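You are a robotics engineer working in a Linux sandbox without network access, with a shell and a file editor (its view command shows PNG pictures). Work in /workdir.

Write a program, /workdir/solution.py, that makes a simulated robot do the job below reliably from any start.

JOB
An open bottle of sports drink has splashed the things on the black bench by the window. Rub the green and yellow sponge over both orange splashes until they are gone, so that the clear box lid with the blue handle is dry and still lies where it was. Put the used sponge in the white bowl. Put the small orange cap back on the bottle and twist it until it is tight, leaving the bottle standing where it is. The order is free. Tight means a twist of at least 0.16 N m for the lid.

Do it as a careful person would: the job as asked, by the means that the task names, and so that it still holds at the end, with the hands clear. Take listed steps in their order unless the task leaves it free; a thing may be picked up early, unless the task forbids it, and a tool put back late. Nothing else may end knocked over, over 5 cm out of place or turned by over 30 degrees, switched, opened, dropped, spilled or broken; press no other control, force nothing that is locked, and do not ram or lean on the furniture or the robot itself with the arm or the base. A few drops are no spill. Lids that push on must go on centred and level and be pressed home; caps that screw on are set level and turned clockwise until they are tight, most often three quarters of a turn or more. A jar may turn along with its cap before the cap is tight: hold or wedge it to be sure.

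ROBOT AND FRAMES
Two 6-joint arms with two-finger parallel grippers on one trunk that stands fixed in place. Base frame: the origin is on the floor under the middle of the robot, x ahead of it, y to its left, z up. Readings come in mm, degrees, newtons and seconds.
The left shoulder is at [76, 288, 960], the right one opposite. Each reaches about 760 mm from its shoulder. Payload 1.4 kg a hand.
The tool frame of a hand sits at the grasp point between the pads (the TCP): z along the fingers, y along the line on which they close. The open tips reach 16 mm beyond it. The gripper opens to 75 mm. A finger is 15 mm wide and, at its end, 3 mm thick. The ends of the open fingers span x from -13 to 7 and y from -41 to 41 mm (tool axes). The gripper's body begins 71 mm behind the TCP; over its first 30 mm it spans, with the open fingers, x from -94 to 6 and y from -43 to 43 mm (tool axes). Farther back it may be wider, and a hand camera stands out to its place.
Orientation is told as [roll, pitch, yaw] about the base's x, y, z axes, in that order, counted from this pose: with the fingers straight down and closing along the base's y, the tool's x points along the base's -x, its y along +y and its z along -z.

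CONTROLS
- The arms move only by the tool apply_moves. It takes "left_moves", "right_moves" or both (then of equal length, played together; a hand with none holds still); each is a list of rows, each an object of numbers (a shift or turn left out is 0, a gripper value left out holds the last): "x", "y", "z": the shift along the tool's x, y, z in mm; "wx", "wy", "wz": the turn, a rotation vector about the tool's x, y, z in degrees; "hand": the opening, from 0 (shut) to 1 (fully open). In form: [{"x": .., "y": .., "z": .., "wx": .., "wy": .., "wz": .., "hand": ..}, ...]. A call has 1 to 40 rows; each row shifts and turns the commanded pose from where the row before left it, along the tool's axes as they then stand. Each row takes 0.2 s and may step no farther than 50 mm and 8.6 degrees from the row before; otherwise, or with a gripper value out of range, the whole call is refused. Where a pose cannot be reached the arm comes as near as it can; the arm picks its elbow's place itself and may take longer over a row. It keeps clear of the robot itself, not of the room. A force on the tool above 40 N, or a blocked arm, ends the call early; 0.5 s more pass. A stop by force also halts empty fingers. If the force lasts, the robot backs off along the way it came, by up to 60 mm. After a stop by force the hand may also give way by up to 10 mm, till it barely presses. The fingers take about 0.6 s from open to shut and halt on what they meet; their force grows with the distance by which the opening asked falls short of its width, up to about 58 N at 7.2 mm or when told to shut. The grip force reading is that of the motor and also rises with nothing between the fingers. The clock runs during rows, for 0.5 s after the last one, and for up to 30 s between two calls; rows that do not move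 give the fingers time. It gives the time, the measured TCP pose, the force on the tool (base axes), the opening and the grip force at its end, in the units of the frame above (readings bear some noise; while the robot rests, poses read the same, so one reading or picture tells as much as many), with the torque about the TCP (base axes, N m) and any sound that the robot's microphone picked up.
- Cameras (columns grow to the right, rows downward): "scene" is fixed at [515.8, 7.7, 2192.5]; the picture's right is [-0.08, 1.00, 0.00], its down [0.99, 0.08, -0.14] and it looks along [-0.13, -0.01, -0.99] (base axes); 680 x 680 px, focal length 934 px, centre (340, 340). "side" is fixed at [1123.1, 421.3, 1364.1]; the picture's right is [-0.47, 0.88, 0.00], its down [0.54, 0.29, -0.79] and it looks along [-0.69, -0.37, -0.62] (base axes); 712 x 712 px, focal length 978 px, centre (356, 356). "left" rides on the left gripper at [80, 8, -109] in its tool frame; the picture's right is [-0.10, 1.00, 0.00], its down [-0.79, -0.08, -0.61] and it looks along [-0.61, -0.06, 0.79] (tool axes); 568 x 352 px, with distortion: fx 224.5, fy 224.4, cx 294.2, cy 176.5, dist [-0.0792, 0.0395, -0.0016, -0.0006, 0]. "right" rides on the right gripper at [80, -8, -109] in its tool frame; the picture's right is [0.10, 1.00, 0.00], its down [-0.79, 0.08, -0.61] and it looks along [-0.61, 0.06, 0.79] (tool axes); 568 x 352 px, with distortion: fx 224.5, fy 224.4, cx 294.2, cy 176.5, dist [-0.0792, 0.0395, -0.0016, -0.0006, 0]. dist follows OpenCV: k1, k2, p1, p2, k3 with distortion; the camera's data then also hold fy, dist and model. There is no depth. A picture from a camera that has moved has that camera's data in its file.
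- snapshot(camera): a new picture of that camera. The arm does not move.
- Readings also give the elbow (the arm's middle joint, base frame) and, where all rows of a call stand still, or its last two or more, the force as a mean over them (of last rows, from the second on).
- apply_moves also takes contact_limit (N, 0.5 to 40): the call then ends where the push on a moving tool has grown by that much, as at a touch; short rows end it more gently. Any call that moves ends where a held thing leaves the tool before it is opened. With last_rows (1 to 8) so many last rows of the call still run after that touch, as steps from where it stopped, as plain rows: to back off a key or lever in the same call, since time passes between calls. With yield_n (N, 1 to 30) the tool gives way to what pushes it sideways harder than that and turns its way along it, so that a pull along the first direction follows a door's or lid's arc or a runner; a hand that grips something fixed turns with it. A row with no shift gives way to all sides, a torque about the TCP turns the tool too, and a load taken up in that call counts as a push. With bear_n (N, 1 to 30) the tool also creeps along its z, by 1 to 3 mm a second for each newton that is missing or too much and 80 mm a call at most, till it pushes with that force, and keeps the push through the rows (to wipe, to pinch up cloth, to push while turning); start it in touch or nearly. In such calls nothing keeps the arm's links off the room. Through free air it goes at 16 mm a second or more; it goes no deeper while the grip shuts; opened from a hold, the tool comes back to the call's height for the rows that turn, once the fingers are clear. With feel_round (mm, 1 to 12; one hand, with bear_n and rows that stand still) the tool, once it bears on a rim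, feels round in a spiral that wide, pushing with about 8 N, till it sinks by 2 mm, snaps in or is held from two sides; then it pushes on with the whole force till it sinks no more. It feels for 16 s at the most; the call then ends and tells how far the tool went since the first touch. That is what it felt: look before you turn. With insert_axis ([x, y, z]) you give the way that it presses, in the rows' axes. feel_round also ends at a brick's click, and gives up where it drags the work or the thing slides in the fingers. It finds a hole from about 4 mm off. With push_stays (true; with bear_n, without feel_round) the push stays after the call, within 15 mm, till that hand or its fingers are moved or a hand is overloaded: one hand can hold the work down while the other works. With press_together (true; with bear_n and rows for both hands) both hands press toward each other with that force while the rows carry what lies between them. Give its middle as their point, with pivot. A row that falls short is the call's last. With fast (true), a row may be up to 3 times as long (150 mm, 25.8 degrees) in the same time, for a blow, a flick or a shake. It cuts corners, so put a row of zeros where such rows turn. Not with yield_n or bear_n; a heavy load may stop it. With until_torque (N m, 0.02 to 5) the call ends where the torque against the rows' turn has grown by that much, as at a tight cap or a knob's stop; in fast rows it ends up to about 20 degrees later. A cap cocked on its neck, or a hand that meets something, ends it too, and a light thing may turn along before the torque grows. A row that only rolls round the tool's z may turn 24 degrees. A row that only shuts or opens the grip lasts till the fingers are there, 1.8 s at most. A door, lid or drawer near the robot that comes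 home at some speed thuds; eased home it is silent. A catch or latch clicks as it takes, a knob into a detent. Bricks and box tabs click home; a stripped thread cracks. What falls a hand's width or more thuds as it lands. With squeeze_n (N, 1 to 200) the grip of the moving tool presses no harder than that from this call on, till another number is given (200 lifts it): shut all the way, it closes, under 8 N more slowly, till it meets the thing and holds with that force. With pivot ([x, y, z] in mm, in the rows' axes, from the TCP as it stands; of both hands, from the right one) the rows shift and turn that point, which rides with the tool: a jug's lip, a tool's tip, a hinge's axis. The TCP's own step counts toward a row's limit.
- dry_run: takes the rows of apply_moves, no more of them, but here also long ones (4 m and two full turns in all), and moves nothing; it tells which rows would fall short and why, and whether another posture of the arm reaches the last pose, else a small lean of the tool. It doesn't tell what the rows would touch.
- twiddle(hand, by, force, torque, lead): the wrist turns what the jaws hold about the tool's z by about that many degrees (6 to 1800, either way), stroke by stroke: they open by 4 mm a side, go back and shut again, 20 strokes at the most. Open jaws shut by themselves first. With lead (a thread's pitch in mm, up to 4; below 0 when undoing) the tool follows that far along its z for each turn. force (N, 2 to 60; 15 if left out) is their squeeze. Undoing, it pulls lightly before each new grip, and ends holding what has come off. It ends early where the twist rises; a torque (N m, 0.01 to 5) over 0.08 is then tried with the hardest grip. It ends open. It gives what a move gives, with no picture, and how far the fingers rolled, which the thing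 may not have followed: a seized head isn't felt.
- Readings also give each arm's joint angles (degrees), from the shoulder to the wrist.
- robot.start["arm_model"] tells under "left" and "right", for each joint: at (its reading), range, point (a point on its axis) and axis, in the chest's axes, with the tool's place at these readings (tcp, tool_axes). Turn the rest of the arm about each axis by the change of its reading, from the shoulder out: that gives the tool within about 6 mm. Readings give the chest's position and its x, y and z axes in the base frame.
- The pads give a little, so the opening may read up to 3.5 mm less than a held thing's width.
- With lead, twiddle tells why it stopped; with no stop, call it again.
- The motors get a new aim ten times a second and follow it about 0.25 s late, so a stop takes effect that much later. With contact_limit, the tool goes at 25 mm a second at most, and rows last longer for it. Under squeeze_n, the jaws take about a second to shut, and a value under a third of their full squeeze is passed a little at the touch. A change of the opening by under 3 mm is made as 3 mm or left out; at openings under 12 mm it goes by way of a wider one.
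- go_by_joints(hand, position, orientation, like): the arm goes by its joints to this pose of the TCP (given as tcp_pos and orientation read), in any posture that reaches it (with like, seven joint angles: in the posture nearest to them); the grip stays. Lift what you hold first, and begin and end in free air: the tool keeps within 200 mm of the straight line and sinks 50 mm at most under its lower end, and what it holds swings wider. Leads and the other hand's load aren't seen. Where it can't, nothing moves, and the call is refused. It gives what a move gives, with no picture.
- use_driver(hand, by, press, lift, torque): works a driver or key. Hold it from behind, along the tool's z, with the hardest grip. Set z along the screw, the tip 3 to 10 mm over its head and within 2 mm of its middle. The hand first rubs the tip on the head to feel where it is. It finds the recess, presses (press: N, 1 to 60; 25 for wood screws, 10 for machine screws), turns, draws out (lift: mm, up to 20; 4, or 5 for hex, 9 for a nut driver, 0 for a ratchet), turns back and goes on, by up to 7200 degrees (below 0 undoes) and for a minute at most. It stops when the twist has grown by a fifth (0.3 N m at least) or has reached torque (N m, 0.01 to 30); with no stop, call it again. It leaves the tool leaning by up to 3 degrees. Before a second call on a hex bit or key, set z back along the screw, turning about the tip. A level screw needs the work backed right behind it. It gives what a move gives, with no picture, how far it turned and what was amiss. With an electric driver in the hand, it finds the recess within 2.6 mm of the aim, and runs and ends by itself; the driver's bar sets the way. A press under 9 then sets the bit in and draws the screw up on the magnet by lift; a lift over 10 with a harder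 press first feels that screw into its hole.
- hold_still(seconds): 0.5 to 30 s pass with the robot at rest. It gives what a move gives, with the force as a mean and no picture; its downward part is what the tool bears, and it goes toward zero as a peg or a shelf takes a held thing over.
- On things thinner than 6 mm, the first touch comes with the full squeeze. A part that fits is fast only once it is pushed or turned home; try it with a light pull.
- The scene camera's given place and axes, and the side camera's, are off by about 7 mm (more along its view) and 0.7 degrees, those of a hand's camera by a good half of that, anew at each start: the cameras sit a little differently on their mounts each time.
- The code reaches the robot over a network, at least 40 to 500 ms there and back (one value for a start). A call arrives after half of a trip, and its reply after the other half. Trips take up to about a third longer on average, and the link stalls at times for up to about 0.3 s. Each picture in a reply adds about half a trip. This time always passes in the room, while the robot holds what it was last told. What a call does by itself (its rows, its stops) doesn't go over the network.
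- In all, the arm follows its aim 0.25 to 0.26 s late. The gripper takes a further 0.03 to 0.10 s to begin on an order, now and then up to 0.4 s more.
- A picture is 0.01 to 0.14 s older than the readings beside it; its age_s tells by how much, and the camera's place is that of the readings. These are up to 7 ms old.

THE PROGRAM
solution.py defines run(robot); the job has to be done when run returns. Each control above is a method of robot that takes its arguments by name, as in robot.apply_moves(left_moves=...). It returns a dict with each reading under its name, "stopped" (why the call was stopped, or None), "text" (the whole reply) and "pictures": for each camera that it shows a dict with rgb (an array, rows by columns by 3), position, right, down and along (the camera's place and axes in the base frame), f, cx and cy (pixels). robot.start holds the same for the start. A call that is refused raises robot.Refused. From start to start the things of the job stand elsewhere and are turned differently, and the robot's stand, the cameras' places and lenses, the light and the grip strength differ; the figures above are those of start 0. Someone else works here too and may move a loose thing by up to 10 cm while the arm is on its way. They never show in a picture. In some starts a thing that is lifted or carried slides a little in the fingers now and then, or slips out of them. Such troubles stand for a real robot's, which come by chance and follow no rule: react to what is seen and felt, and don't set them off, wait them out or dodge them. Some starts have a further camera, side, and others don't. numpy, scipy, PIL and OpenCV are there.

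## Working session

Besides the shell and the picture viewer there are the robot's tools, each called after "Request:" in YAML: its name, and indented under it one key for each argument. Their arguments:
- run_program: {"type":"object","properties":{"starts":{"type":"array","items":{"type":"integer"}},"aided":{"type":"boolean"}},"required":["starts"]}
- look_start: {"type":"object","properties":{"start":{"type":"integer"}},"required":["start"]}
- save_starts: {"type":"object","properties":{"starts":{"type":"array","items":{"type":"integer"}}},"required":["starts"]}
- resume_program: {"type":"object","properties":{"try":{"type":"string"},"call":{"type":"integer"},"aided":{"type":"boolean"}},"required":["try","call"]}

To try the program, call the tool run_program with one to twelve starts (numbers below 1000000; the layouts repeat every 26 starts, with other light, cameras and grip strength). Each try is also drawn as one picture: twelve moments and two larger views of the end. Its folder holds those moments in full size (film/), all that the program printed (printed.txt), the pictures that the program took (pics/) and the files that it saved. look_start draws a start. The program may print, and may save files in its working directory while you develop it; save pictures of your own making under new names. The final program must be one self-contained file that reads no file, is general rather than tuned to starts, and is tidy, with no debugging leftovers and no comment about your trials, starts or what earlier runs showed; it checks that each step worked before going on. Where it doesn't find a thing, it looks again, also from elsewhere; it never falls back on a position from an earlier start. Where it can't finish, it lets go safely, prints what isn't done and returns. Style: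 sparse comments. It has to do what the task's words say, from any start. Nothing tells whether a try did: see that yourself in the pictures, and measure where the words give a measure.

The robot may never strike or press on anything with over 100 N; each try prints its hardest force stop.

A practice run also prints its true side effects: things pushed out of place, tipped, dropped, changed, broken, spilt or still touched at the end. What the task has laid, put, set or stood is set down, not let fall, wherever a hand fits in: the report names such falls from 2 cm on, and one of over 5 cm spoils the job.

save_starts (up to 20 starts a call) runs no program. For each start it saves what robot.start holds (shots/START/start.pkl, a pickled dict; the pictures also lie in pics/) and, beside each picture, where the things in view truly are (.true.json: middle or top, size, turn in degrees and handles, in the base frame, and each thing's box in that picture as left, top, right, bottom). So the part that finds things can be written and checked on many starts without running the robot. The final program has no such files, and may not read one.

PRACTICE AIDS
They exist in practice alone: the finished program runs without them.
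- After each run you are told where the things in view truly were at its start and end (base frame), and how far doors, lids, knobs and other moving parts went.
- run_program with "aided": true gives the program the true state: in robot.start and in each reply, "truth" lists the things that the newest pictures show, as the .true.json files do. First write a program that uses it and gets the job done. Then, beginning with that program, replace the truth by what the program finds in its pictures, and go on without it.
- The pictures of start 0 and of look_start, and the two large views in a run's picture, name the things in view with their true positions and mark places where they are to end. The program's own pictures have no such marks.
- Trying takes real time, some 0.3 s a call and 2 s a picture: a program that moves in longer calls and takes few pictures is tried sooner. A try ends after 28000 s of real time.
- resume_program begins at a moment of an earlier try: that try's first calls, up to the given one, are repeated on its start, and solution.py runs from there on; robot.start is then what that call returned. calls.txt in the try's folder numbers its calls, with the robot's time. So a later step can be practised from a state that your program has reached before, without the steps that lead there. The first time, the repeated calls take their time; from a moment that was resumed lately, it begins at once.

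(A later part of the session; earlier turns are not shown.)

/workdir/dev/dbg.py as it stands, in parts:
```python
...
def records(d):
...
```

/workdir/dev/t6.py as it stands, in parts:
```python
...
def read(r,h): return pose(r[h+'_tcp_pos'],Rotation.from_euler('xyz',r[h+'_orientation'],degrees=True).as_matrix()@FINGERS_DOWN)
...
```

```bash
cd /workdir && cat dev/e7.py dev/e6.py dev/e5.py; cat dev/t6.py dev/t13.py; cat runs/009_start0/log.txt | cut -c1-260
```

```text
def survey_arm(L,hand):
    a=L.arms[hand]; m=np.array([1,1 if hand=='right' else -1,1]); s=m[1]
    a.move(pose(np.array([430,-250,830])*m,lean(0,25)))
    for o in (75,30):
        a.grip(o); L.measure_fingers(a)
    a.grip(75)
    for p,y,t in [([400,-150,800],0,-20),([400,-150,800],70,0),([400,-150,800],-50,0),([420,-230,760],0,10)]:
        a.move(pose(np.array(p)*m,lean(y*s,t))); P(L.look(a))
def report(L,robot):
    N=dict(bowl='plastic bowl',sponge='sponge',bottle='orange sports drink bottle',cap='lid',lid='box lid')
    P('places',{n:np.round(p.T[:3,3],1).tolist() for n,p in L.survey.places.items()})
    P('truth',{n:robot.t(N[n]) for n in N})
    for h in ARM_ROOT: P(h,np.round(L.survey.joints[h].value,1),np.round(L.survey.mounts[h].value,1))
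def held_cap(L,a,grip):
    v=a.look()
    for side in(-1,1): v.hide(apply(v.tool,finger_hull(side,v.opening)),1)
    s=match(v,PARTS['cap'],v.tool@grip,np.array([3,3,0,2,2,2.]))
    g=inverse(v.tool)@s.T
    P('held',round(s.quality,2),s.good,np.round(g[:3,3],2),np.round(g[:3,2],3),'was',np.round(grip[:3,3],2),np.round(grip[:3,2],3))
    return g,v
def run(robot):
    robot=Spy(robot); L=Lookout(robot); a=L.arms['right']; l=L.arms['left']
    l.move(pose([330,330,850],lean(0,0)))
    survey_arm(L,'right'); report(L,robot)
    things={n:L.where(n) for n in('bottle','bowl')}
    opts=[]
    for tilt in range(0,45,5):
        for yaw in range(-120,121,10):
            G=cap_grasp(L.where('cap'),yaw,tilt)
            if Posture('right',a.as_read(G)).reachable(500):
                c=min(clearance('right',shifted(G,[0,0,h]),55,things) for h in(0,30,60,100,150,200))
                opts.append((min(c,30)-.2*abs(tilt-15)-.02*abs(yaw),c,yaw,tilt))
    _,c,yaw,tilt=max(opts); P('grasp',c,yaw,tilt)
    G=lambda h:shifted(cap_grasp(L.where('cap'),yaw,tilt),[0,0,h])
    a.move(G(310),opening=55)
    for h in(120,30):
        a.move(G(h)); L.look(a,'cap','bottle','bowl'); P('slack',np.round(a.last_view.slack.value,1))
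    a.move(G(1),step=5); a.settle(G(1),1.5,2); L.look(a,'cap'); a.settle(G(1),1.5,2)
    a.grip(0,squeeze_n=40)
    grip=inverse(a.T)@L.where('cap'); grip[1,3]=0
    grip,_=held_cap(L,a,grip)
    report(L,robot)
    a.move(shifted(a.T,[0,0,20]),step=8); a.move(G(310))
    grip,_=held_cap(L,a,grip); L.held['right']=('cap',grip)
    def over(h,yw): 
        T=pose([0,0,0],lean(yw,tilt)); return shifted(T,L.where('bottle')[:3,3]+[0,0,BOTTLE_HEIGHT+h]-apply(T,grip[:3,3]))
    B=L.where('bottle'); y0=np.degrees(np.arctan2(B[1,3]+300,B[0,3]-60))
    a.move(over(80,y0))
    robot.watch=['lid','orange sports drink bottle']
    for yw in (y0-20,y0+40,y0+100):
        a.move(over(35,yw)); L.look(a,'bottle'); P('slack',np.round(a.last_view.slack.value,1))
    yw=y0+100
    a.move(over(20,yw),step=5); L.look(a,'bottle')
    a.move(over(9,yw),step=5); L.look(a,'bottle')
RESUME=('007_start24',50)
def survey_arm(L,hand):
    a=L.arms[hand]; m=np.array([1,1 if hand=='right' else -1,1]); s=m[1]
    a.move(pose(np.array([430,-250,830])*m,lean(0,25)))
    for o in (75,30):
        a.grip(o); L.measure_fingers(a)
    a.grip(75)
    for p,y,t in [([400,-150,800],0,-20),([400,-150,800],70,0),([400,-150,800],-50,0),([420,-230,760],0,10)]:
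        a.move(pose(np.array(p)*m,lean(y*s,t))); P(L.look(a))
def report(L,robot):
    N=dict(bowl='plastic bowl',sponge='sponge',bottle='orange sports drink bottle',cap='lid',lid='box lid')
    P('places',{n:np.round(p.T[:3,3],1).tolist() for n,p in L.survey.places.items()})
    P('truth',{n:robot.t(N[n]) for n in N})
    for h in ARM_ROOT: P(h,np.round(L.survey.joints[h].value,1),np.round(L.survey.mounts[h].value,1))
def held_cap(L,a,grip):
    v=a.look()
    for side in(-1,1): v.hide(apply(v.tool,finger_hull(side,v.opening)),1)
    s=match(v,PARTS['cap'],v.tool@grip,np.array([3,3,0,2,2,2.]))
    g=inverse(v.tool)@s.T
    P('held',round(s.quality,2),s.good,np.round(g[:3,3],2),np.round(g[:3,2],3),'was',np.round(grip[:3,3],2),np.round(grip[:3,2],3))
    return g,v
def run(robot):
    robot=Spy(robot); L=Lookout(robot); a=L.arms['right']; l=L.arms['left']
    l.move(pose([330,330,850],lean(0,0)))
    survey_arm(L,'right'); report(L,robot)
    things={n:L.where(n) for n in('bottle','bowl')}
    opts=[]
    for tilt in range(0,45,5):
        for yaw in range(-120,121,10):
            G=cap_grasp(L.where('cap'),yaw,tilt)
            if Posture('right',a.as_read(G)).reachable(500):
                c=min(clearance('right',shifted(G,[0,0,h]),55,things) for h in(0,30,60,100,150,200))
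                opts.append((min(c,30)-.2*abs(tilt-15)-.02*abs(yaw),c,yaw,tilt))
    _,c,yaw,tilt=max(opts); P('grasp',c,yaw,tilt)
    G=lambda h:shifted(cap_grasp(L.where('cap'),yaw,tilt),[0,0,h])
    a.move(G(310),opening=55)
    for h in(120,30):
        a.move(G(h)); L.look(a,'cap','bottle','bowl'); P('slack',np.round(a.last_view.slack.value,1))
    a.move(G(0),step=5); a.settle(G(0)); L.look(a,'cap'); P('slack',np.round(a.last_view.slack.value,1),'off',np.round(twist_between(a.T,G(0)),1))
    a.settle(G(0))
    a.grip(0,squeeze_n=40)
    grip=inverse(a.T)@L.where('cap'); grip[1,3]=0
    grip,_=held_cap(L,a,grip)
    report(L,robot)
    a.move(shifted(a.T,[0,0,20]),step=8); a.move(G(310))
    grip,_=held_cap(L,a,grip); L.held['right']=('cap',grip)
    def over(h,yw): 
        T=pose([0,0,0],lean(yw,tilt)); return shifted(T,L.where('bottle')[:3,3]+[0,0,BOTTLE_HEIGHT+h]-apply(T,grip[:3,3]))
    B=L.where('bottle'); y0=np.degrees(np.arctan2(B[1,3]+300,B[0,3]-60))
    a.move(over(80,y0))
    robot.watch=['lid','orange sports drink bottle']
    for yw in (y0-20,y0+40,y0+100):
        a.move(over(30,yw)); L.look(a,'bottle'); P('slack',np.round(a.last_view.slack.value,1))
    yw=y0+100
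    O=lambda h:over(h,yw)
    a.move(O(5),step=5); a.settle(O(5),1.0,3); L.look(a,'bottle'); P('hover off',np.round(twist_between(a.T,over(0,yw)),1))
    # the cap's real place in the hand, from the truth
    H=lambda h,d=(0,0,0):shifted(O(h),np.array([-1.3,.5,-4.3])+d)
    def tilted(T,axis,deg):
        c=apply(T,grip[:3,3])-np.array([-1.3,.5,-4.3]); return pose(c,rot(np.array(axis)*deg))@pose(-c)@T
    def show(tag): P(tag,np.round(twist_between(a.T,H(0)),1))
    for trial,(ex,ey) in enumerate([(0,0),(1.5,0),(-1.5,0),(0,1.5),(0,-1.5),(2,2),(-2,-2),(3,0)]):
        P('TRIAL',ex,ey); e=np.array([ex,ey,0])
        low=rot([0,0,yw])@[1.,0,0]; axis=np.cross(UP,low)
        A=lambda d,h,deg:tilted(H(h,e+d*low),axis,deg)
        a.move(A(3,5,8),step=3); a.settle(A(3,5,8),1.5,2); show('hover')
        a.move(A(3,0,8),step=1.5); show('down')
        a.follow([a.as_read(A(d,-1,8)) for d in np.linspace(3,-3,7)],push=(0,0,-2)); show('hook')
        a.follow([a.as_read(A(-3+3*k,-1-5*k,8-8*k)) for k in np.linspace(0,1,9)],push=(0,0,-2)); show('level')
        robot.snapshot(camera='right')
        a.move(shifted(a.T,[0,0,12]),step=2)
    for trial,(ex,ey) in enumerate([(1.5,0),(0,-2),(-2,2)]):
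        P('FEEL',ex,ey); e=np.array([ex,ey,0])
        a.move(H(2,e),step=3); a.settle(H(2,e),1.5,2)
        a.send([a.command]*3,bear_n=6,feel_round=4,insert_axis=[float(x) for x in a.T[:3,:3].T@[0,0,-1]]); show('felt')
        robot.snapshot(camera='right')
        r=robot.go_by_joints(hand='right',position=(a.reading[:3,3]+[0,0,14]).tolist(),orientation=a.reply['right_orientation']); a.command=shifted(a.reading,[0,0,14]); a.note(r)
def survey_arm(L,hand):
    a=L.arms[hand]; m=np.array([1,1 if hand=='right' else -1,1]); s=m[1]
    a.move(pose(np.array([430,-250,830])*m,lean(0,25)))
    for o in (75,30):
        a.grip(o); L.measure_fingers(a)
    a.grip(75)
    for p,y,t in [([400,-150,800],0,-20),([400,-150,800],70,0),([400,-150,800],-50,0),([420,-230,760],0,10)]:
        a.move(pose(np.array(p)*m,lean(y*s,t))); P(L.look(a))
def report(L,robot):
    N=dict(bowl='plastic bowl',sponge='sponge',bottle='orange sports drink bottle',cap='lid',lid='box lid')
    P('places',{n:np.round(p.T[:3,3],1).tolist() for n,p in L.survey.places.items()})
    P('truth',{n:robot.t(N[n]) for n in N})
    for h in ARM_ROOT: P(h,np.round(L.survey.joints[h].value,1),np.round(L.survey.mounts[h].value,1))
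def held_cap(L,a,grip):
    v=a.look()
    for side in(-1,1): v.hide(apply(v.tool,finger_hull(side,v.opening)),1)
    s=match(v,PARTS['cap'],v.tool@grip,np.array([3,3,0,2,2,2.]))
    g=inverse(v.tool)@s.T
    P('held',round(s.quality,2),s.good,np.round(g[:3,3],2),np.round(g[:3,2],3),'was',np.round(grip[:3,3],2),np.round(grip[:3,2],3))
    return g,v
def run(robot):
    robot=Spy(robot); L=Lookout(robot); a=L.arms['right']; l=L.arms['left']
    l.move(pose([330,330,850],lean(0,0)))
    survey_arm(L,'right'); report(L,robot)
    things={n:L.where(n) for n in('bottle','bowl')}
    opts=[]
    for tilt in range(0,45,5):
        for yaw in range(-120,121,10):
            G=cap_grasp(L.where('cap'),yaw,tilt)
            if Posture('right',a.as_read(G)).reachable(500):
                c=min(clearance('right',shifted(G,[0,0,h]),55,things) for h in(0,30,60,100,150,200))
                opts.append((min(c,30)-.2*abs(tilt-15)-.02*abs(yaw),c,yaw,tilt))
    _,c,yaw,tilt=max(opts); P('grasp',c,yaw,tilt)
    G=lambda h:shifted(cap_grasp(L.where('cap'),yaw,tilt),[0,0,h])
    a.move(G(310),opening=55)
    for h in(120,30):
        a.move(G(h)); L.look(a,'cap','bottle','bowl'); P('slack',np.round(a.last_view.slack.value,1))
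    a.move(G(0),step=5); a.settle(G(0)); L.look(a,'cap'); P('slack',np.round(a.last_view.slack.value,1),'off',np.round(twist_between(a.T,G(0)),1))
    a.settle(G(0))
    a.grip(0,squeeze_n=40)
    grip=inverse(a.T)@L.where('cap'); grip[1,3]=0
    grip,_=held_cap(L,a,grip)
    report(L,robot)
    a.move(shifted(a.T,[0,0,20]),step=8); a.move(G(310))
    grip,_=held_cap(L,a,grip); L.held['right']=('cap',grip)
    def over(h,yw): 
        T=pose([0,0,0],lean(yw,tilt)); return shifted(T,L.where('bottle')[:3,3]+[0,0,BOTTLE_HEIGHT+h]-apply(T,grip[:3,3]))
    B=L.where('bottle'); y0=np.degrees(np.arctan2(B[1,3]+300,B[0,3]-60))
    a.move(over(80,y0))
    robot.watch=['lid','orange sports drink bottle']
    for yw in (y0-20,y0+40,y0+100):
        a.move(over(30,yw)); L.look(a,'bottle'); P('slack',np.round(a.last_view.slack.value,1))
    yw=y0+100; fix=np.zeros(3)
    for k in range(6):
        O=lambda h:shifted(over(h,yw),fix)
        a.move(O(5),step=5); a.settle(O(5),1.0,3); L.look(a,'bottle'); P('hover off',np.round(twist_between(a.T,over(0,yw)),1))
        d=np.array(robot.truth['orange sports drink bottle']['centre'])-robot.truth['lid']['centre']
        if k: 
            fix=fix+np.r_[d[:2],0]+np.r_[(a.T-O(5))[:2,3],0]; P('fix',fix)
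        a.move(O(-8),step=2); P('down off',np.round(twist_between(a.T,over(0,yw)),1)); robot.snapshot(camera='right')
        if robot.truth['lid']['centre'][2]<656: break
    import copy
    for v in L.survey.views: v.rgb=v.colour=v.clear=None
    L.survey.sights=[]
    pickle.dump((L.survey.joints['right'].value,a.command,a.reading,a.T,grip,L.where('bottle')),open('state.pkl','wb'))
    P('STATE',robot.n)
    def spin(T,deg,drop): 
        B=L.where('bottle'); return shifted(B@pose((0,0,0),rot([0,0,deg]))@inverse(B)@T,[0,0,-drop])
    T0=O(0); T0[2,3]=a.T[2,3]
    turned=0
    for stroke in range(4):
        z=a.T[2,3]
        for k in range(8):
            T0[2,3]=a.T[2,3]
            a.follow([a.as_read(spin(T0,-25*k-d,0)) for d in (5,10,15,20,25)],push=(0,0,-8))
            if abs(a.reply['right_wrist_torque'][2])>.3: break
        robot.snapshot(camera='right')
        if abs(a.reply['right_wrist_torque'][2])>.3: break
        T0[2,3]=a.T[2,3]
        a.follow([a.as_read(spin(T0,-200,0))]*3)
        a.grip(44)
        a.follow([a.as_read(spin(T0,d,0)) for d in np.arange(-195,1,5)]); a.settle(T0); robot.snapshot(camera='right')
        a.grip(0,squeeze_n=200)
    a.follow([a.reading]*3); a.grip(55); a.move(shifted(a.T,[0,0,40]),step=10)
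    robot.snapshot(camera='side')
import pickle,json,sys,time
exec(open('/workdir/src/a_geo.py').read()+open('/workdir/src/b_vis.py').read())
np.set_printoptions(linewidth=200,suppress=True)
def read(r,h): return pose(r[h+'_tcp_pos'],Rotation.from_euler('xyz',r[h+'_orientation'],degrees=True).as_matrix()@FINGERS_DOWN)
LIDS={}
def truth(s):
    th={}
    for ss in (s%26,s%26+26):
      if ss<40:
        for c in('scene','left','right','side'):
            for t in json.load(open(f'/workdir/shots/{ss}/pics/000_{c}.true.json'))['things']: th[t['name']]=t
    T={k:np.array(th[n]['centre'][:2]) for k,n in dict(bowl='plastic bowl',sponge='sponge',bottle='orange sports drink bottle',cap='lid',lid='box lid').items() if n in th}
    if 'cap' not in T: T['cap']=T['lid']+[60,-530] if 'lid' in T else np.array({18:[530,-200],20:[580,-200]}[s%26])
    T['lid']=T['cap']-[60,-530]
    return T
if __name__=='__main__':
  t0=time.time()
  for s in range(0,40,3):
    d=pickle.load(open(f'/workdir/shots/{s}/start.pkl','rb')); T=truth(s)
    for c in('scene','right','left'):
        v=View(c,d['pictures'][c])
        if c!='scene':
            R=read(d,c)
            for sd in(-1,1): v.hide(apply(R,finger_hull(sd,75)),6)
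        out=f'{s} {c:5s}'
        for n in PARTS:
            C=candidates(v,n,(260,700,-480,480),2); out+=f' | {n}'
            for sc,P in C:
                m=match(v,PARTS[n],P,np.array([2,2,8,10,10,10.]))
                out+=' %s%.2f/%.2f'%('' if np.linalg.norm(P[:2,3]-T[n])<45 else 'X',sc,m.quality)
        print(out)
  print(time.time()-t0)
from t6 import *
D=[]
for s in (24,19,16,7):
  for hh in('right','left'):
    L=pickle.load(open(f'/workdir/runs/004_start{s}/log.pkl','rb'))
    for tag,r in L:
        if tag[0]=='go' and tag[1]==hh:
            h=tag[1]; C=pose(*tag[2]); R=read(r,h)
            if any('out of reach' in k for k in r): break
            p=Posture(h,R); J=p.jacobian()
            D.append((np.degrees(J[3:])/1000,J[:3],np.radians(Posture(h,C).joints-p.joints),np.array(r[h+'_contact_force']),np.array(r[h+'_wrist_torque'])))
def fit(name,f,y):
    A=np.vstack([f(Jv,Jw)*dq for Jv,Jw,dq,F,M in D]); b=np.concatenate([y(d) for d in D])
    k=np.linalg.lstsq(A,b,rcond=None)[0]; print(name,np.round(k,1),'res',np.round((A@k-b).std(),3),'sd',np.round(b.std(),3))
fit('pinv',lambda Jv,Jw:np.linalg.pinv(Jv.T),lambda d:d[3])
fit('first3',lambda Jv,Jw:np.c_[np.linalg.inv(Jv[:,:3].T),np.zeros((3,3))],lambda d:d[3])
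fit('6d',lambda Jv,Jw:np.linalg.inv(np.vstack([Jv,Jw]).T)[:3],lambda d:d[3])
fit('6d M',lambda Jv,Jw:np.linalg.inv(np.vstack([Jv,Jw]).T)[3:],lambda d:d[4])
fit('wrist M',lambda Jv,Jw:np.c_[np.zeros((3,3)),np.linalg.inv(Jw[:,3:].T)],lambda d:d[4])
#1  l 12  t3 [330.5 330.3 849.2] [0 0 0] F [-2.1 -0.3 0.1] M [0.04 0.01 0.05] op 75.1 0.0   
#2  r 8  t5 [430 -250.4 829.6] [0.1 -24.7 0] F [4.3 0.1 -0.9] M [0.02 0.02 0.09] op 75.1 0.2   
#3  r 1  t6 [429.9 -250.4 829.6] [0.1 -24.7 0] F [3.5 -0.6 -1.2] M [0.01 0.05 0.06] op 75.1 0.0   
#4 snap right
fingers right 75.1 1.0 34
#5  r 1  t8 [429.8 -250.4 829.4] [0.2 -25.1 0] F [3.5 -0.4 -0.5] M [0 0.02 0.01] op 30.4 0.1   
#6 snap right
fingers right 30.4 0.9642857142857143 27
#7  r 1  t9 [429.7 -250.4 829.4] [-0.1 -25.1 0.1] F [1.1 -0.1 -0.5] M [0.03 -0.06 0.02] op 75.1 0.1   
#8  r 13  t12 [400.2 -150.6 799.4] [-0.1 20 -0.3] F [-9.9 -2.5 1.3] M [-0.07 -0.09 -0.03] op 75.1 0.1   
#9 snap right
    cand bowl 0.71 1.0 [440. -48.] False
    cand bowl 0.56 0.27 [ 260. -196.] False
  NEW PLACE bowl [440. -47. 453.]
    cand sponge 0.92 0.98 [398. 117.] False
  NEW PLACE sponge [398. 106. 468.]
    cand cap 0.92 1.0 [ 520. -189.] False
    cand cap 0.51 0.5 [527. 254.] False
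  NEW PLACE cap [ 522. -190.  434.]
    cand bottle 0.73 0.88 [ 392. -236.] False
  NEW PLACE bottle [ 391. -232.  454.]
    cand lid 0.83 0.79 [485. 360.] False
    cand lid 0.57 0.14 [362. -15.] False
  NEW PLACE lid [479. 342. 460.]
['bowl', 'sponge', 'cap', 'bottle', 'lid']
#10  r 18  t17 [398.6 -147.5 807.8] [1.3 -0.6 70.6] F [3.4 1.5 -1.8] M [-0.03 0.01 -0.04] op 75.1 0.0   
#11 snap right
    pred bowl 1.0 60 60 [ 1.1  0.2 -0.  -1.5  5.9  2.1]
    cand bowl 0.97 1.0 [444. -52.] True
    cand bowl 0.55 0.21 [448. 196.] False
    pred sponge 0.82 37 45 [ 0.5  0.2 -0.4 -0.8  4.8  5.7]
    cand sponge 0.94 0.87 [401. 105.] True
    pred cap 1.0 40 40 [-0.  -0.2 -1.  -0.5  7.1 -2.9]
    cand cap 0.94 1.0 [ 518. -195.] True
    cand cap 0.58 0.57 [522. 244.] False
    pred bottle 0.81 13 15 [-0.3  0.1  0.2  0.3  1.   0.9]
    cand bottle 0.34 0.75 [ 394. -238.] True
    pred lid 0.92 80 87 [ 1.6  0.6  0.2 -3.3  8.6  8.1]
    cand lid 0.81 0.92 [482. 339.] True
    cand lid 0.56 0.21 [368. -24.] False
['bowl', 'sponge', 'cap', 'lid']
#12  r 28  t24 [400.2 -141 808.8] [0.9 2.9 -51] F [3.3 1.7 -1.3] M [0 0.03 0.04] op 75.1 0.0   
#13 snap right
    pred bowl 1.0 45 45 [ 0.  -0.1  0.2  1.8 -3.9 -1.3]
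    cand bowl 0.87 1.0 [448. -72.] True
    cand bowl 0.48 0.19 [652. 124.] False
    pred sponge 0.0 0 0 [0. 0. 0. 0. 0. 0.]
    pred cap 0.78 31 40 [ 0.   0.   0.1  1.5 -5.1 -0.1]
    cand cap 0.9 1.0 [ 528. -210.] True
    cand cap 0.31 0.46 [ 456. -351.] False
    pred bottle 1.0 31 31 [ 0.1 -0.2  0.  -0.3 -0.3  3.3]
    cand bottle 0.68 1.0 [ 399. -251.] True
    pred lid 0.0 0 0 [0. 0. 0. 0. 0. 0.]
    cand lid 0.53 0.21 [ 368. -297.] False
    cand lid 0.51 0.2 [ 371. -387.] False
['bowl', 'cap', 'bottle']
#14  r 14  t28 [420.1 -223.8 766.7] [2.4 -9.4 -0.6] F [2.4 1.6 -0.6] M [-0.03 0.06 -0.05] op 75.1 0.1   
#15 snap right
    pred bowl 1.0 53 53 [ 0.7 -0.2  0.6  0.8 -3.5 -1.7]
    pred sponge 0.98 40 41 [ 1.3 -0.1 -0.7  0.8 -4.9  0.7]
    pred cap 1.0 40 40 [ 0.   0.   0.1  1.1 -4.  -2.7]
    pred bottle 0.78 31 40 [ 0.8  0.   0.1 -0.6 -1.9  1.2]
    pred lid 0.82 33 35 [ 0.7  0.2  0.   1.3 -1.7 -0.4]
['bowl', 'sponge', 'cap', 'bottle', 'lid']
places {'bowl': [440.4, -65.0, 439.9], 'sponge': [395.6, 93.1, 440.0], 'cap': [520.9, -205.3, 440.1], 'bottle': [393.6, -247.6, 440.0], 'lid': [470.4, 321.4, 440.0]}
truth {'bowl': ([446.0, -58.0, 463.0], 85.0), 'sponge': ([398.0, 100.0, 456.0], None), 'bottle': ([400.0, -244.0, 546.0], -19.0), 'cap': ([530.0, -200.0, 447.0], 90.0), 'lid': ([470.0, 330.0, 447.0], 90.0)}
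left [0. 0. 0. 0. 0. 0. 0. 0. 0.] [0. 0. 0. 0. 0. 0.]
right [ 0.2 -0.1  1.8 -1.6 -2.3 -0.2 -0.4  0.2  0.5] [ 0.3 -0.  -0.   0.8  1.7  4.6]
grasp 32.45378578397103 -30 20
#16  r 10  t31 [517.5 -198 773.4] [1.9 -18.3 -30.4] F [-7.4 -3.4 0.2] M [0.06 -0.04 0.07] op 55.1 0.0   
#17  r 10  t34 [519.8 -196.7 583] [2 -18.4 -30.3] F [-3 -0.1 3.1] M [-0.01 0.05 -0.01] op 55.1 0.2   
#18 snap right
    pred cap 0.98 39 40 [-0.1  0.1 -0.1  4.2 -0.2 -6. ]
    pred bottle 0.0 0 0 [0. 0. 0. 0. 0. 0.]
    pred bowl 0.04 1 1 [ 0.   0.  -0.   0.1 -0.1  0. ]
    cand bowl 0.51 0.04 [ 572. -140.] False
    cand bowl 0.4 0.12 [ 496. -456.] False
slack [-0.   0.  -0.  -0.2 -0.3  0.3]
#19  r 7  t36 [522.4 -195.6 491.9] [2.1 -18.6 -30.7] F [-4 -1.7 5] M [0.01 -0.03 0.01] op 55.1 0.0   
#20 snap right
    pred cap 1.0 40 40 [-0.1 -0.3  0.3  2.8 -1.4 -5.3]
    pred bottle 0.0 0 0 [0. 0. 0. 0. 0. 0.]
    pred bowl 0.04 1 1 [-0.  -0.   0.  -1.   0.9 -0.7]
    cand bowl 0.5 0.34 [ 696. -292.] False
    cand bowl 0.44 0.16 [684. -84.] False
slack [-0.   0.  -0.  -0.  -0.3  0.7]
#21  r 9  t39 [522.1 -196.6 462.2] [1.9 -18.5 -30.6] F [-4.9 -0.5 4.8] M [-0.01 -0.04 -0.01] op 55.1 0.1   
#22 snap right
    pred cap 0.92 37 40 [-0.  -0.5 -0.1  3.5 -2.4 -4.4]
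#23  r 1 {'squeeze_n': 40} t41 [520.5 -196.8 460.2] [2 -18.2 -30.6] F [1.1 1.6 0.1] M [0 0.03 -0.01] op 30.7 35.2   
#24 snap right
held 1.0 25 [-2.05 -0.17 21.93] [-0.35  -0.018 -0.936] was [ 0.05  0.   21.16] [-0.343 -0.    -0.939]
places {'bowl': [442.1, -66.0, 440.0], 'sponge': [396.4, 92.0, 440.0], 'cap': [524.5, -206.6, 439.8], 'bottle': [395.4, -249.3, 440.0], 'lid': [470.1, 321.0, 440.0]}
truth {'bowl': ([446.0, -58.0, 463.0], 85.0), 'sponge': ([398.0, 100.0, 456.0], None), 'bottle': ([400.0, -244.0, 546.0], -19.0), 'cap': ([530.0, -200.0, 447.0], 90.0), 'lid': ([470.0, 330.0, 447.0], 90.0)}
left [0. 0. 0. 0. 0. 0. 0. 0. 0.] [0. 0. 0. 0. 0. 0.]
right [ 0.2 -0.6  2.1 -1.7 -2.6 -0.5 -0.4 -0.1  0.7] [0.4 0.  0.  0.7 2.  4.5]
#25  r 6  t43 [517.1 -197.5 475.4] [1.6 -17.8 -30.4] F [4.3 0.9 -4.5] M [0 0.03 -0.01] op 30.7 34.8   
#26  r 13  t46 [521.1 -197.7 768.9] [1.8 -17.8 -30.8] F [-4.8 -0.1 -0.8] M [0 -0.09 0.02] op 30.7 34.6   
#27 snap right
held 1.0 25 [-3.08 -0.07 23.52] [-0.36  -0.018 -0.933] was [-2.05 -0.17 21.93] [-0.35  -0.018 -0.936]
#28  r 11  t50 [390.4 -244.2 757] [2.7 -19.9 7.8] F [5.2 1.4 -2.7] M [0.03 0.06 -0.05] op 30.7 34.7   
#29  r 7  t52 [392 -240.2 710.6] [2.7 -19 -12] F [-2.5 -1.9 2.2] M [0.05 0.01 0.09] op 30.7 35.4  (402,-243,698,109,1) (400,-244,546,-19,0) 
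#30 snap right
    pred bottle 0.82 33 40 [ 0.4  0.1  0.1 -2.6 -0.2 -2.8]
slack [ 0.  -0.   0.   0.2  0.7  0.2]
#31  r 15  t56 [393.5 -252 709.2] [2.4 -21.3 47.5] F [-3.8 0.9 1.4] M [0 0.02 -0.01] op 30.7 35.3  (401,-245,696,168,1) (400,-244,546,-19,0) 
#32 snap right
    pred bottle 0.75 30 40 [-0.5  0.1 -0.2 -0.9 -0.9 -0.1]
slack [ 0.  -0.  -0.   0.1 -0.2 -0. ]
#33  r 15  t59 [402.1 -253.8 709.3] [0.4 -22.7 107.2] F [-3.4 0.9 0.6] M [0.07 -0.01 -0.04] op 30.4 34.4  (402,-244,695,-132,4) (400,-244,546,-19,0) 
#34 snap right
    pred bottle 0.75 30 40 [-0.6 -0.4 -0.3  0.2 -0.7 -1.2]
slack [ 0.   0.  -0.   0.3 -0.1 -0.1]
#35  r 6  t62 [400 -254.9 695.1] [0.3 -22.7 107.4] F [1.7 1.2 0.8] M [0.05 0.04 -0.05] op 30.4 34.3  (399,-245,680,-132,4) (400,-244,546,-19,0) 
#36 snap right
    pred bottle 0.79 27 34 [-0.   0.2  0.1 -0.2 -0.7  1.5]
#37  r 5  t63 [401.7 -253.4 684.8] [0.3 -22.5 107.5] F [-2.2 -0.9 2.7] M [0 0.02 0.02] op 30.4 34.5  (401,-245,670,-132,4) (400,-244,546,-19,0) 
#38 snap right
    pred bottle 0.89 24 27 [-0.1  0.2  0.1 -0.1  0.3  1.6]
```

View /workdir/start0/pics/000_side.png

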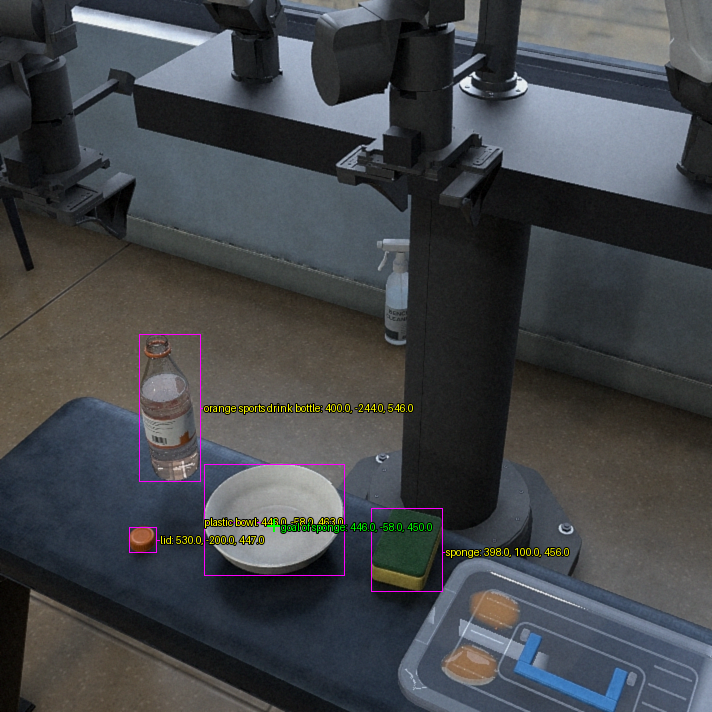

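```bash
cd /workdir && cat dev/mm.py; ls runs/009_start0/pics | head -40; cat > dev/t14.py <<'EOF'
import sys,os
os.chdir('/workdir/dev')
exec(open('/workdir/src/a_geo.py').read()+open('/workdir/dev/dbg.py').read()+open('/workdir/src/b_vis.py').read())
ims=[]
for s in (0,1,4,7):
    R=records(f'009_start{s}')
    row=[]
    for n in (20,22,27,34,38):
        p=R[n][2]['pictures']['right']['rgb']
        c=p[130:290,200:400] if n!=20 else p[90:250,200:400]
        row.append(cv2.resize(c,None,fx=2,fy=2,interpolation=cv2.INTER_CUBIC))
    ims.append(np.hstack(row))
cv2.imwrite('/workdir/dev/m0.png',np.vstack(ims)[...,::-1])
EOF
python dev/t14.py
```

```text
import sys,cv2,numpy as np,glob
# usage: mm.py rundir cols crop(x0,y0,x1,y1 or -) scale names...
d,cols,crop,sc=sys.argv[1],int(sys.argv[2]),sys.argv[3],float(sys.argv[4]); ims=[]
for n in sys.argv[5:]:
    f=sorted(glob.glob(f'/workdir/runs/{d}/pics/{n}*.png'))[0]; im=cv2.imread(f)
    if crop!='-': x0,y0,x1,y1=map(int,crop.split(',')); im=im[y0:y1,x0:x1]
    im=cv2.resize(im,None,fx=sc,fy=sc,interpolation=cv2.INTER_CUBIC if sc>1 else cv2.INTER_AREA)
    if ims: im=cv2.resize(im,ims[0].shape[1::-1])
    cv2.putText(im,n,(3,14),0,.5,(0,255,255),1); ims.append(im)
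while len(ims)%cols: ims.append(ims[0]*0)
cv2.imwrite('/workdir/dev/m0.png',np.vstack([np.hstack(ims[i:i+cols]) for i in range(0,len(ims),cols)]))
000_left.json
000_left.png
000_right.json
000_right.png
000_scene.json
000_scene.png
000_side.json
000_side.png
005_right.json
005_right.png
007_right.json
007_right.png
011_right.json
011_right.png
013_right.json
013_right.png
016_right.json
016_right.png
018_right.json
018_right.png
022_right.json
022_right.png
025_right.json
025_right.png
027_right.json
027_right.png
030_right.json
030_right.png
034_right.json
034_right.png
038_right.json
038_right.png
040_right.json
040_right.png
043_right.json
043_right.png
045_right.json
045_right.png
047_right.json
047_right.pngTraceback (most recent call last):
  File "/workdir/dev/t14.py", line 9, in <module>
    p=R[n][2]['pictures']['right']['rgb']
      ~~~~~~~~~~~~~~~~~~~^^^^^^^^^
KeyError: 'right'
```

View /workdir/dev/m0.png

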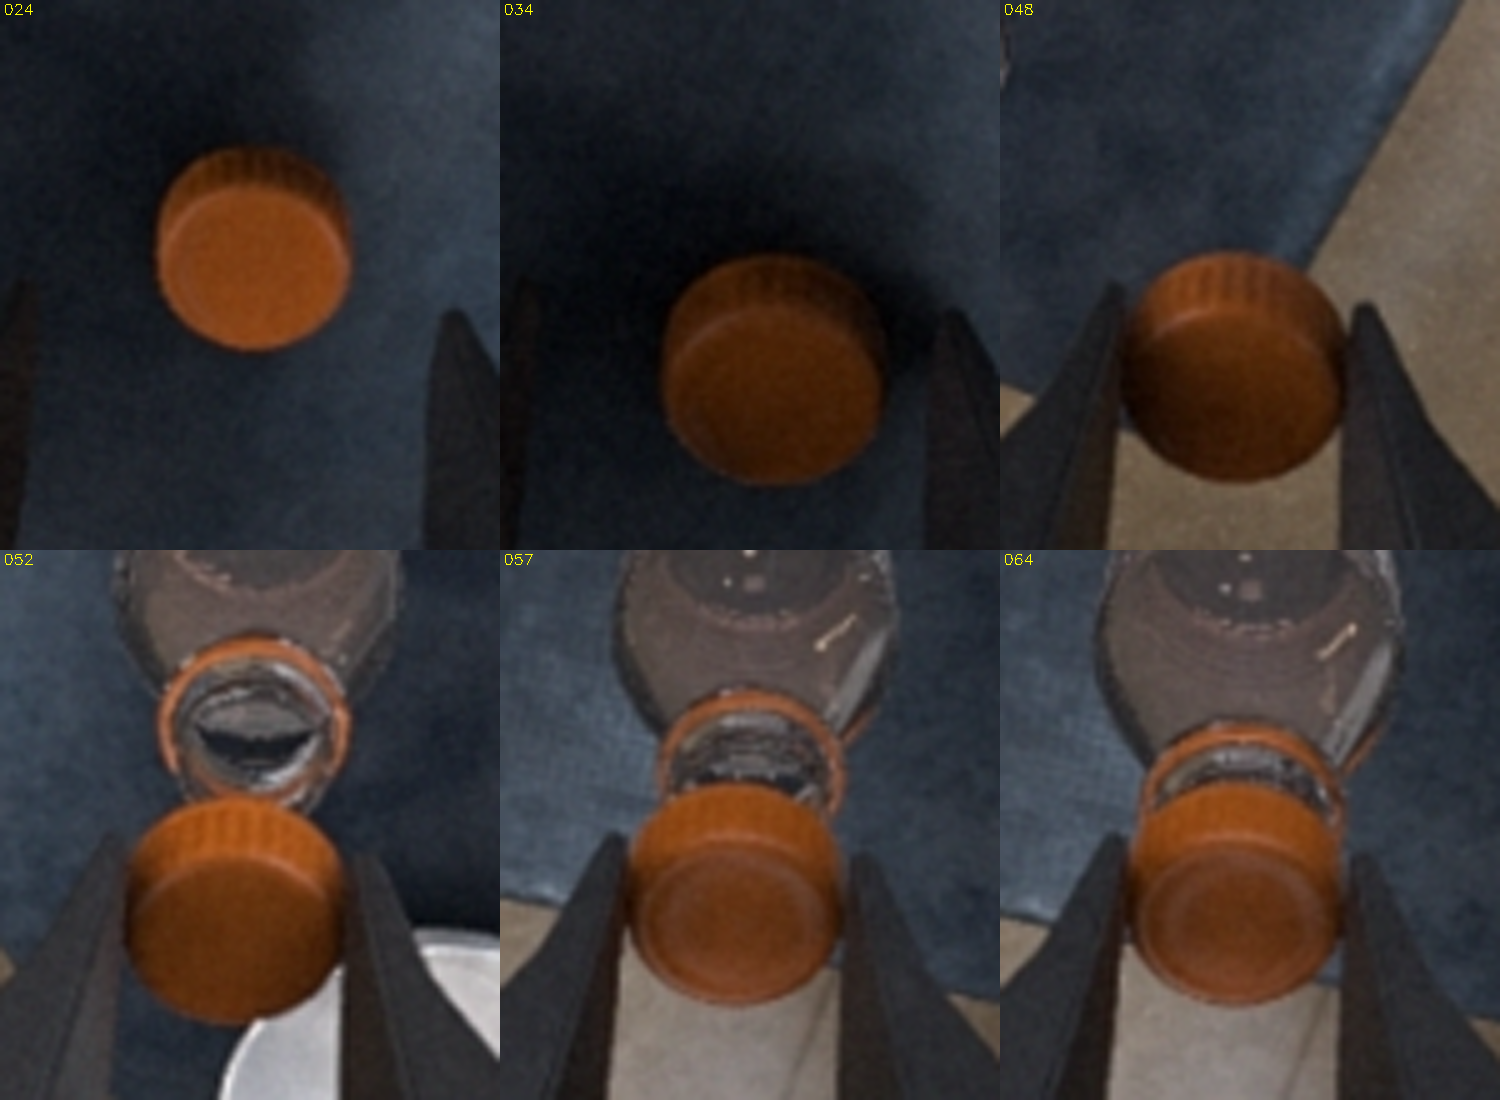

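```bash
cd /workdir && cat > dev/t14.py <<'EOF'
import sys,os
os.chdir('/workdir/dev')
exec(open('/workdir/src/a_geo.py').read()+open('/workdir/dev/dbg.py').read()+open('/workdir/src/b_vis.py').read())
ims=[]
for s in (0,1,4,7):
    R=[r for n,k,r in records(f'009_start{s}') if n=='snapshot']
    row=[]
    for n in (-8,-6,-3,-1):
        p=R[n]['pictures']['right']['rgb']
        c=p[80:210,230:390]
        row.append(cv2.resize(c,None,fx=2.5,fy=2.5,interpolation=cv2.INTER_CUBIC))
    ims.append(np.hstack(row))
cv2.imwrite('/workdir/dev/m0.png',np.vstack(ims)[...,::-1])
EOF
python dev/t14.py
```

```text
(no output)
```

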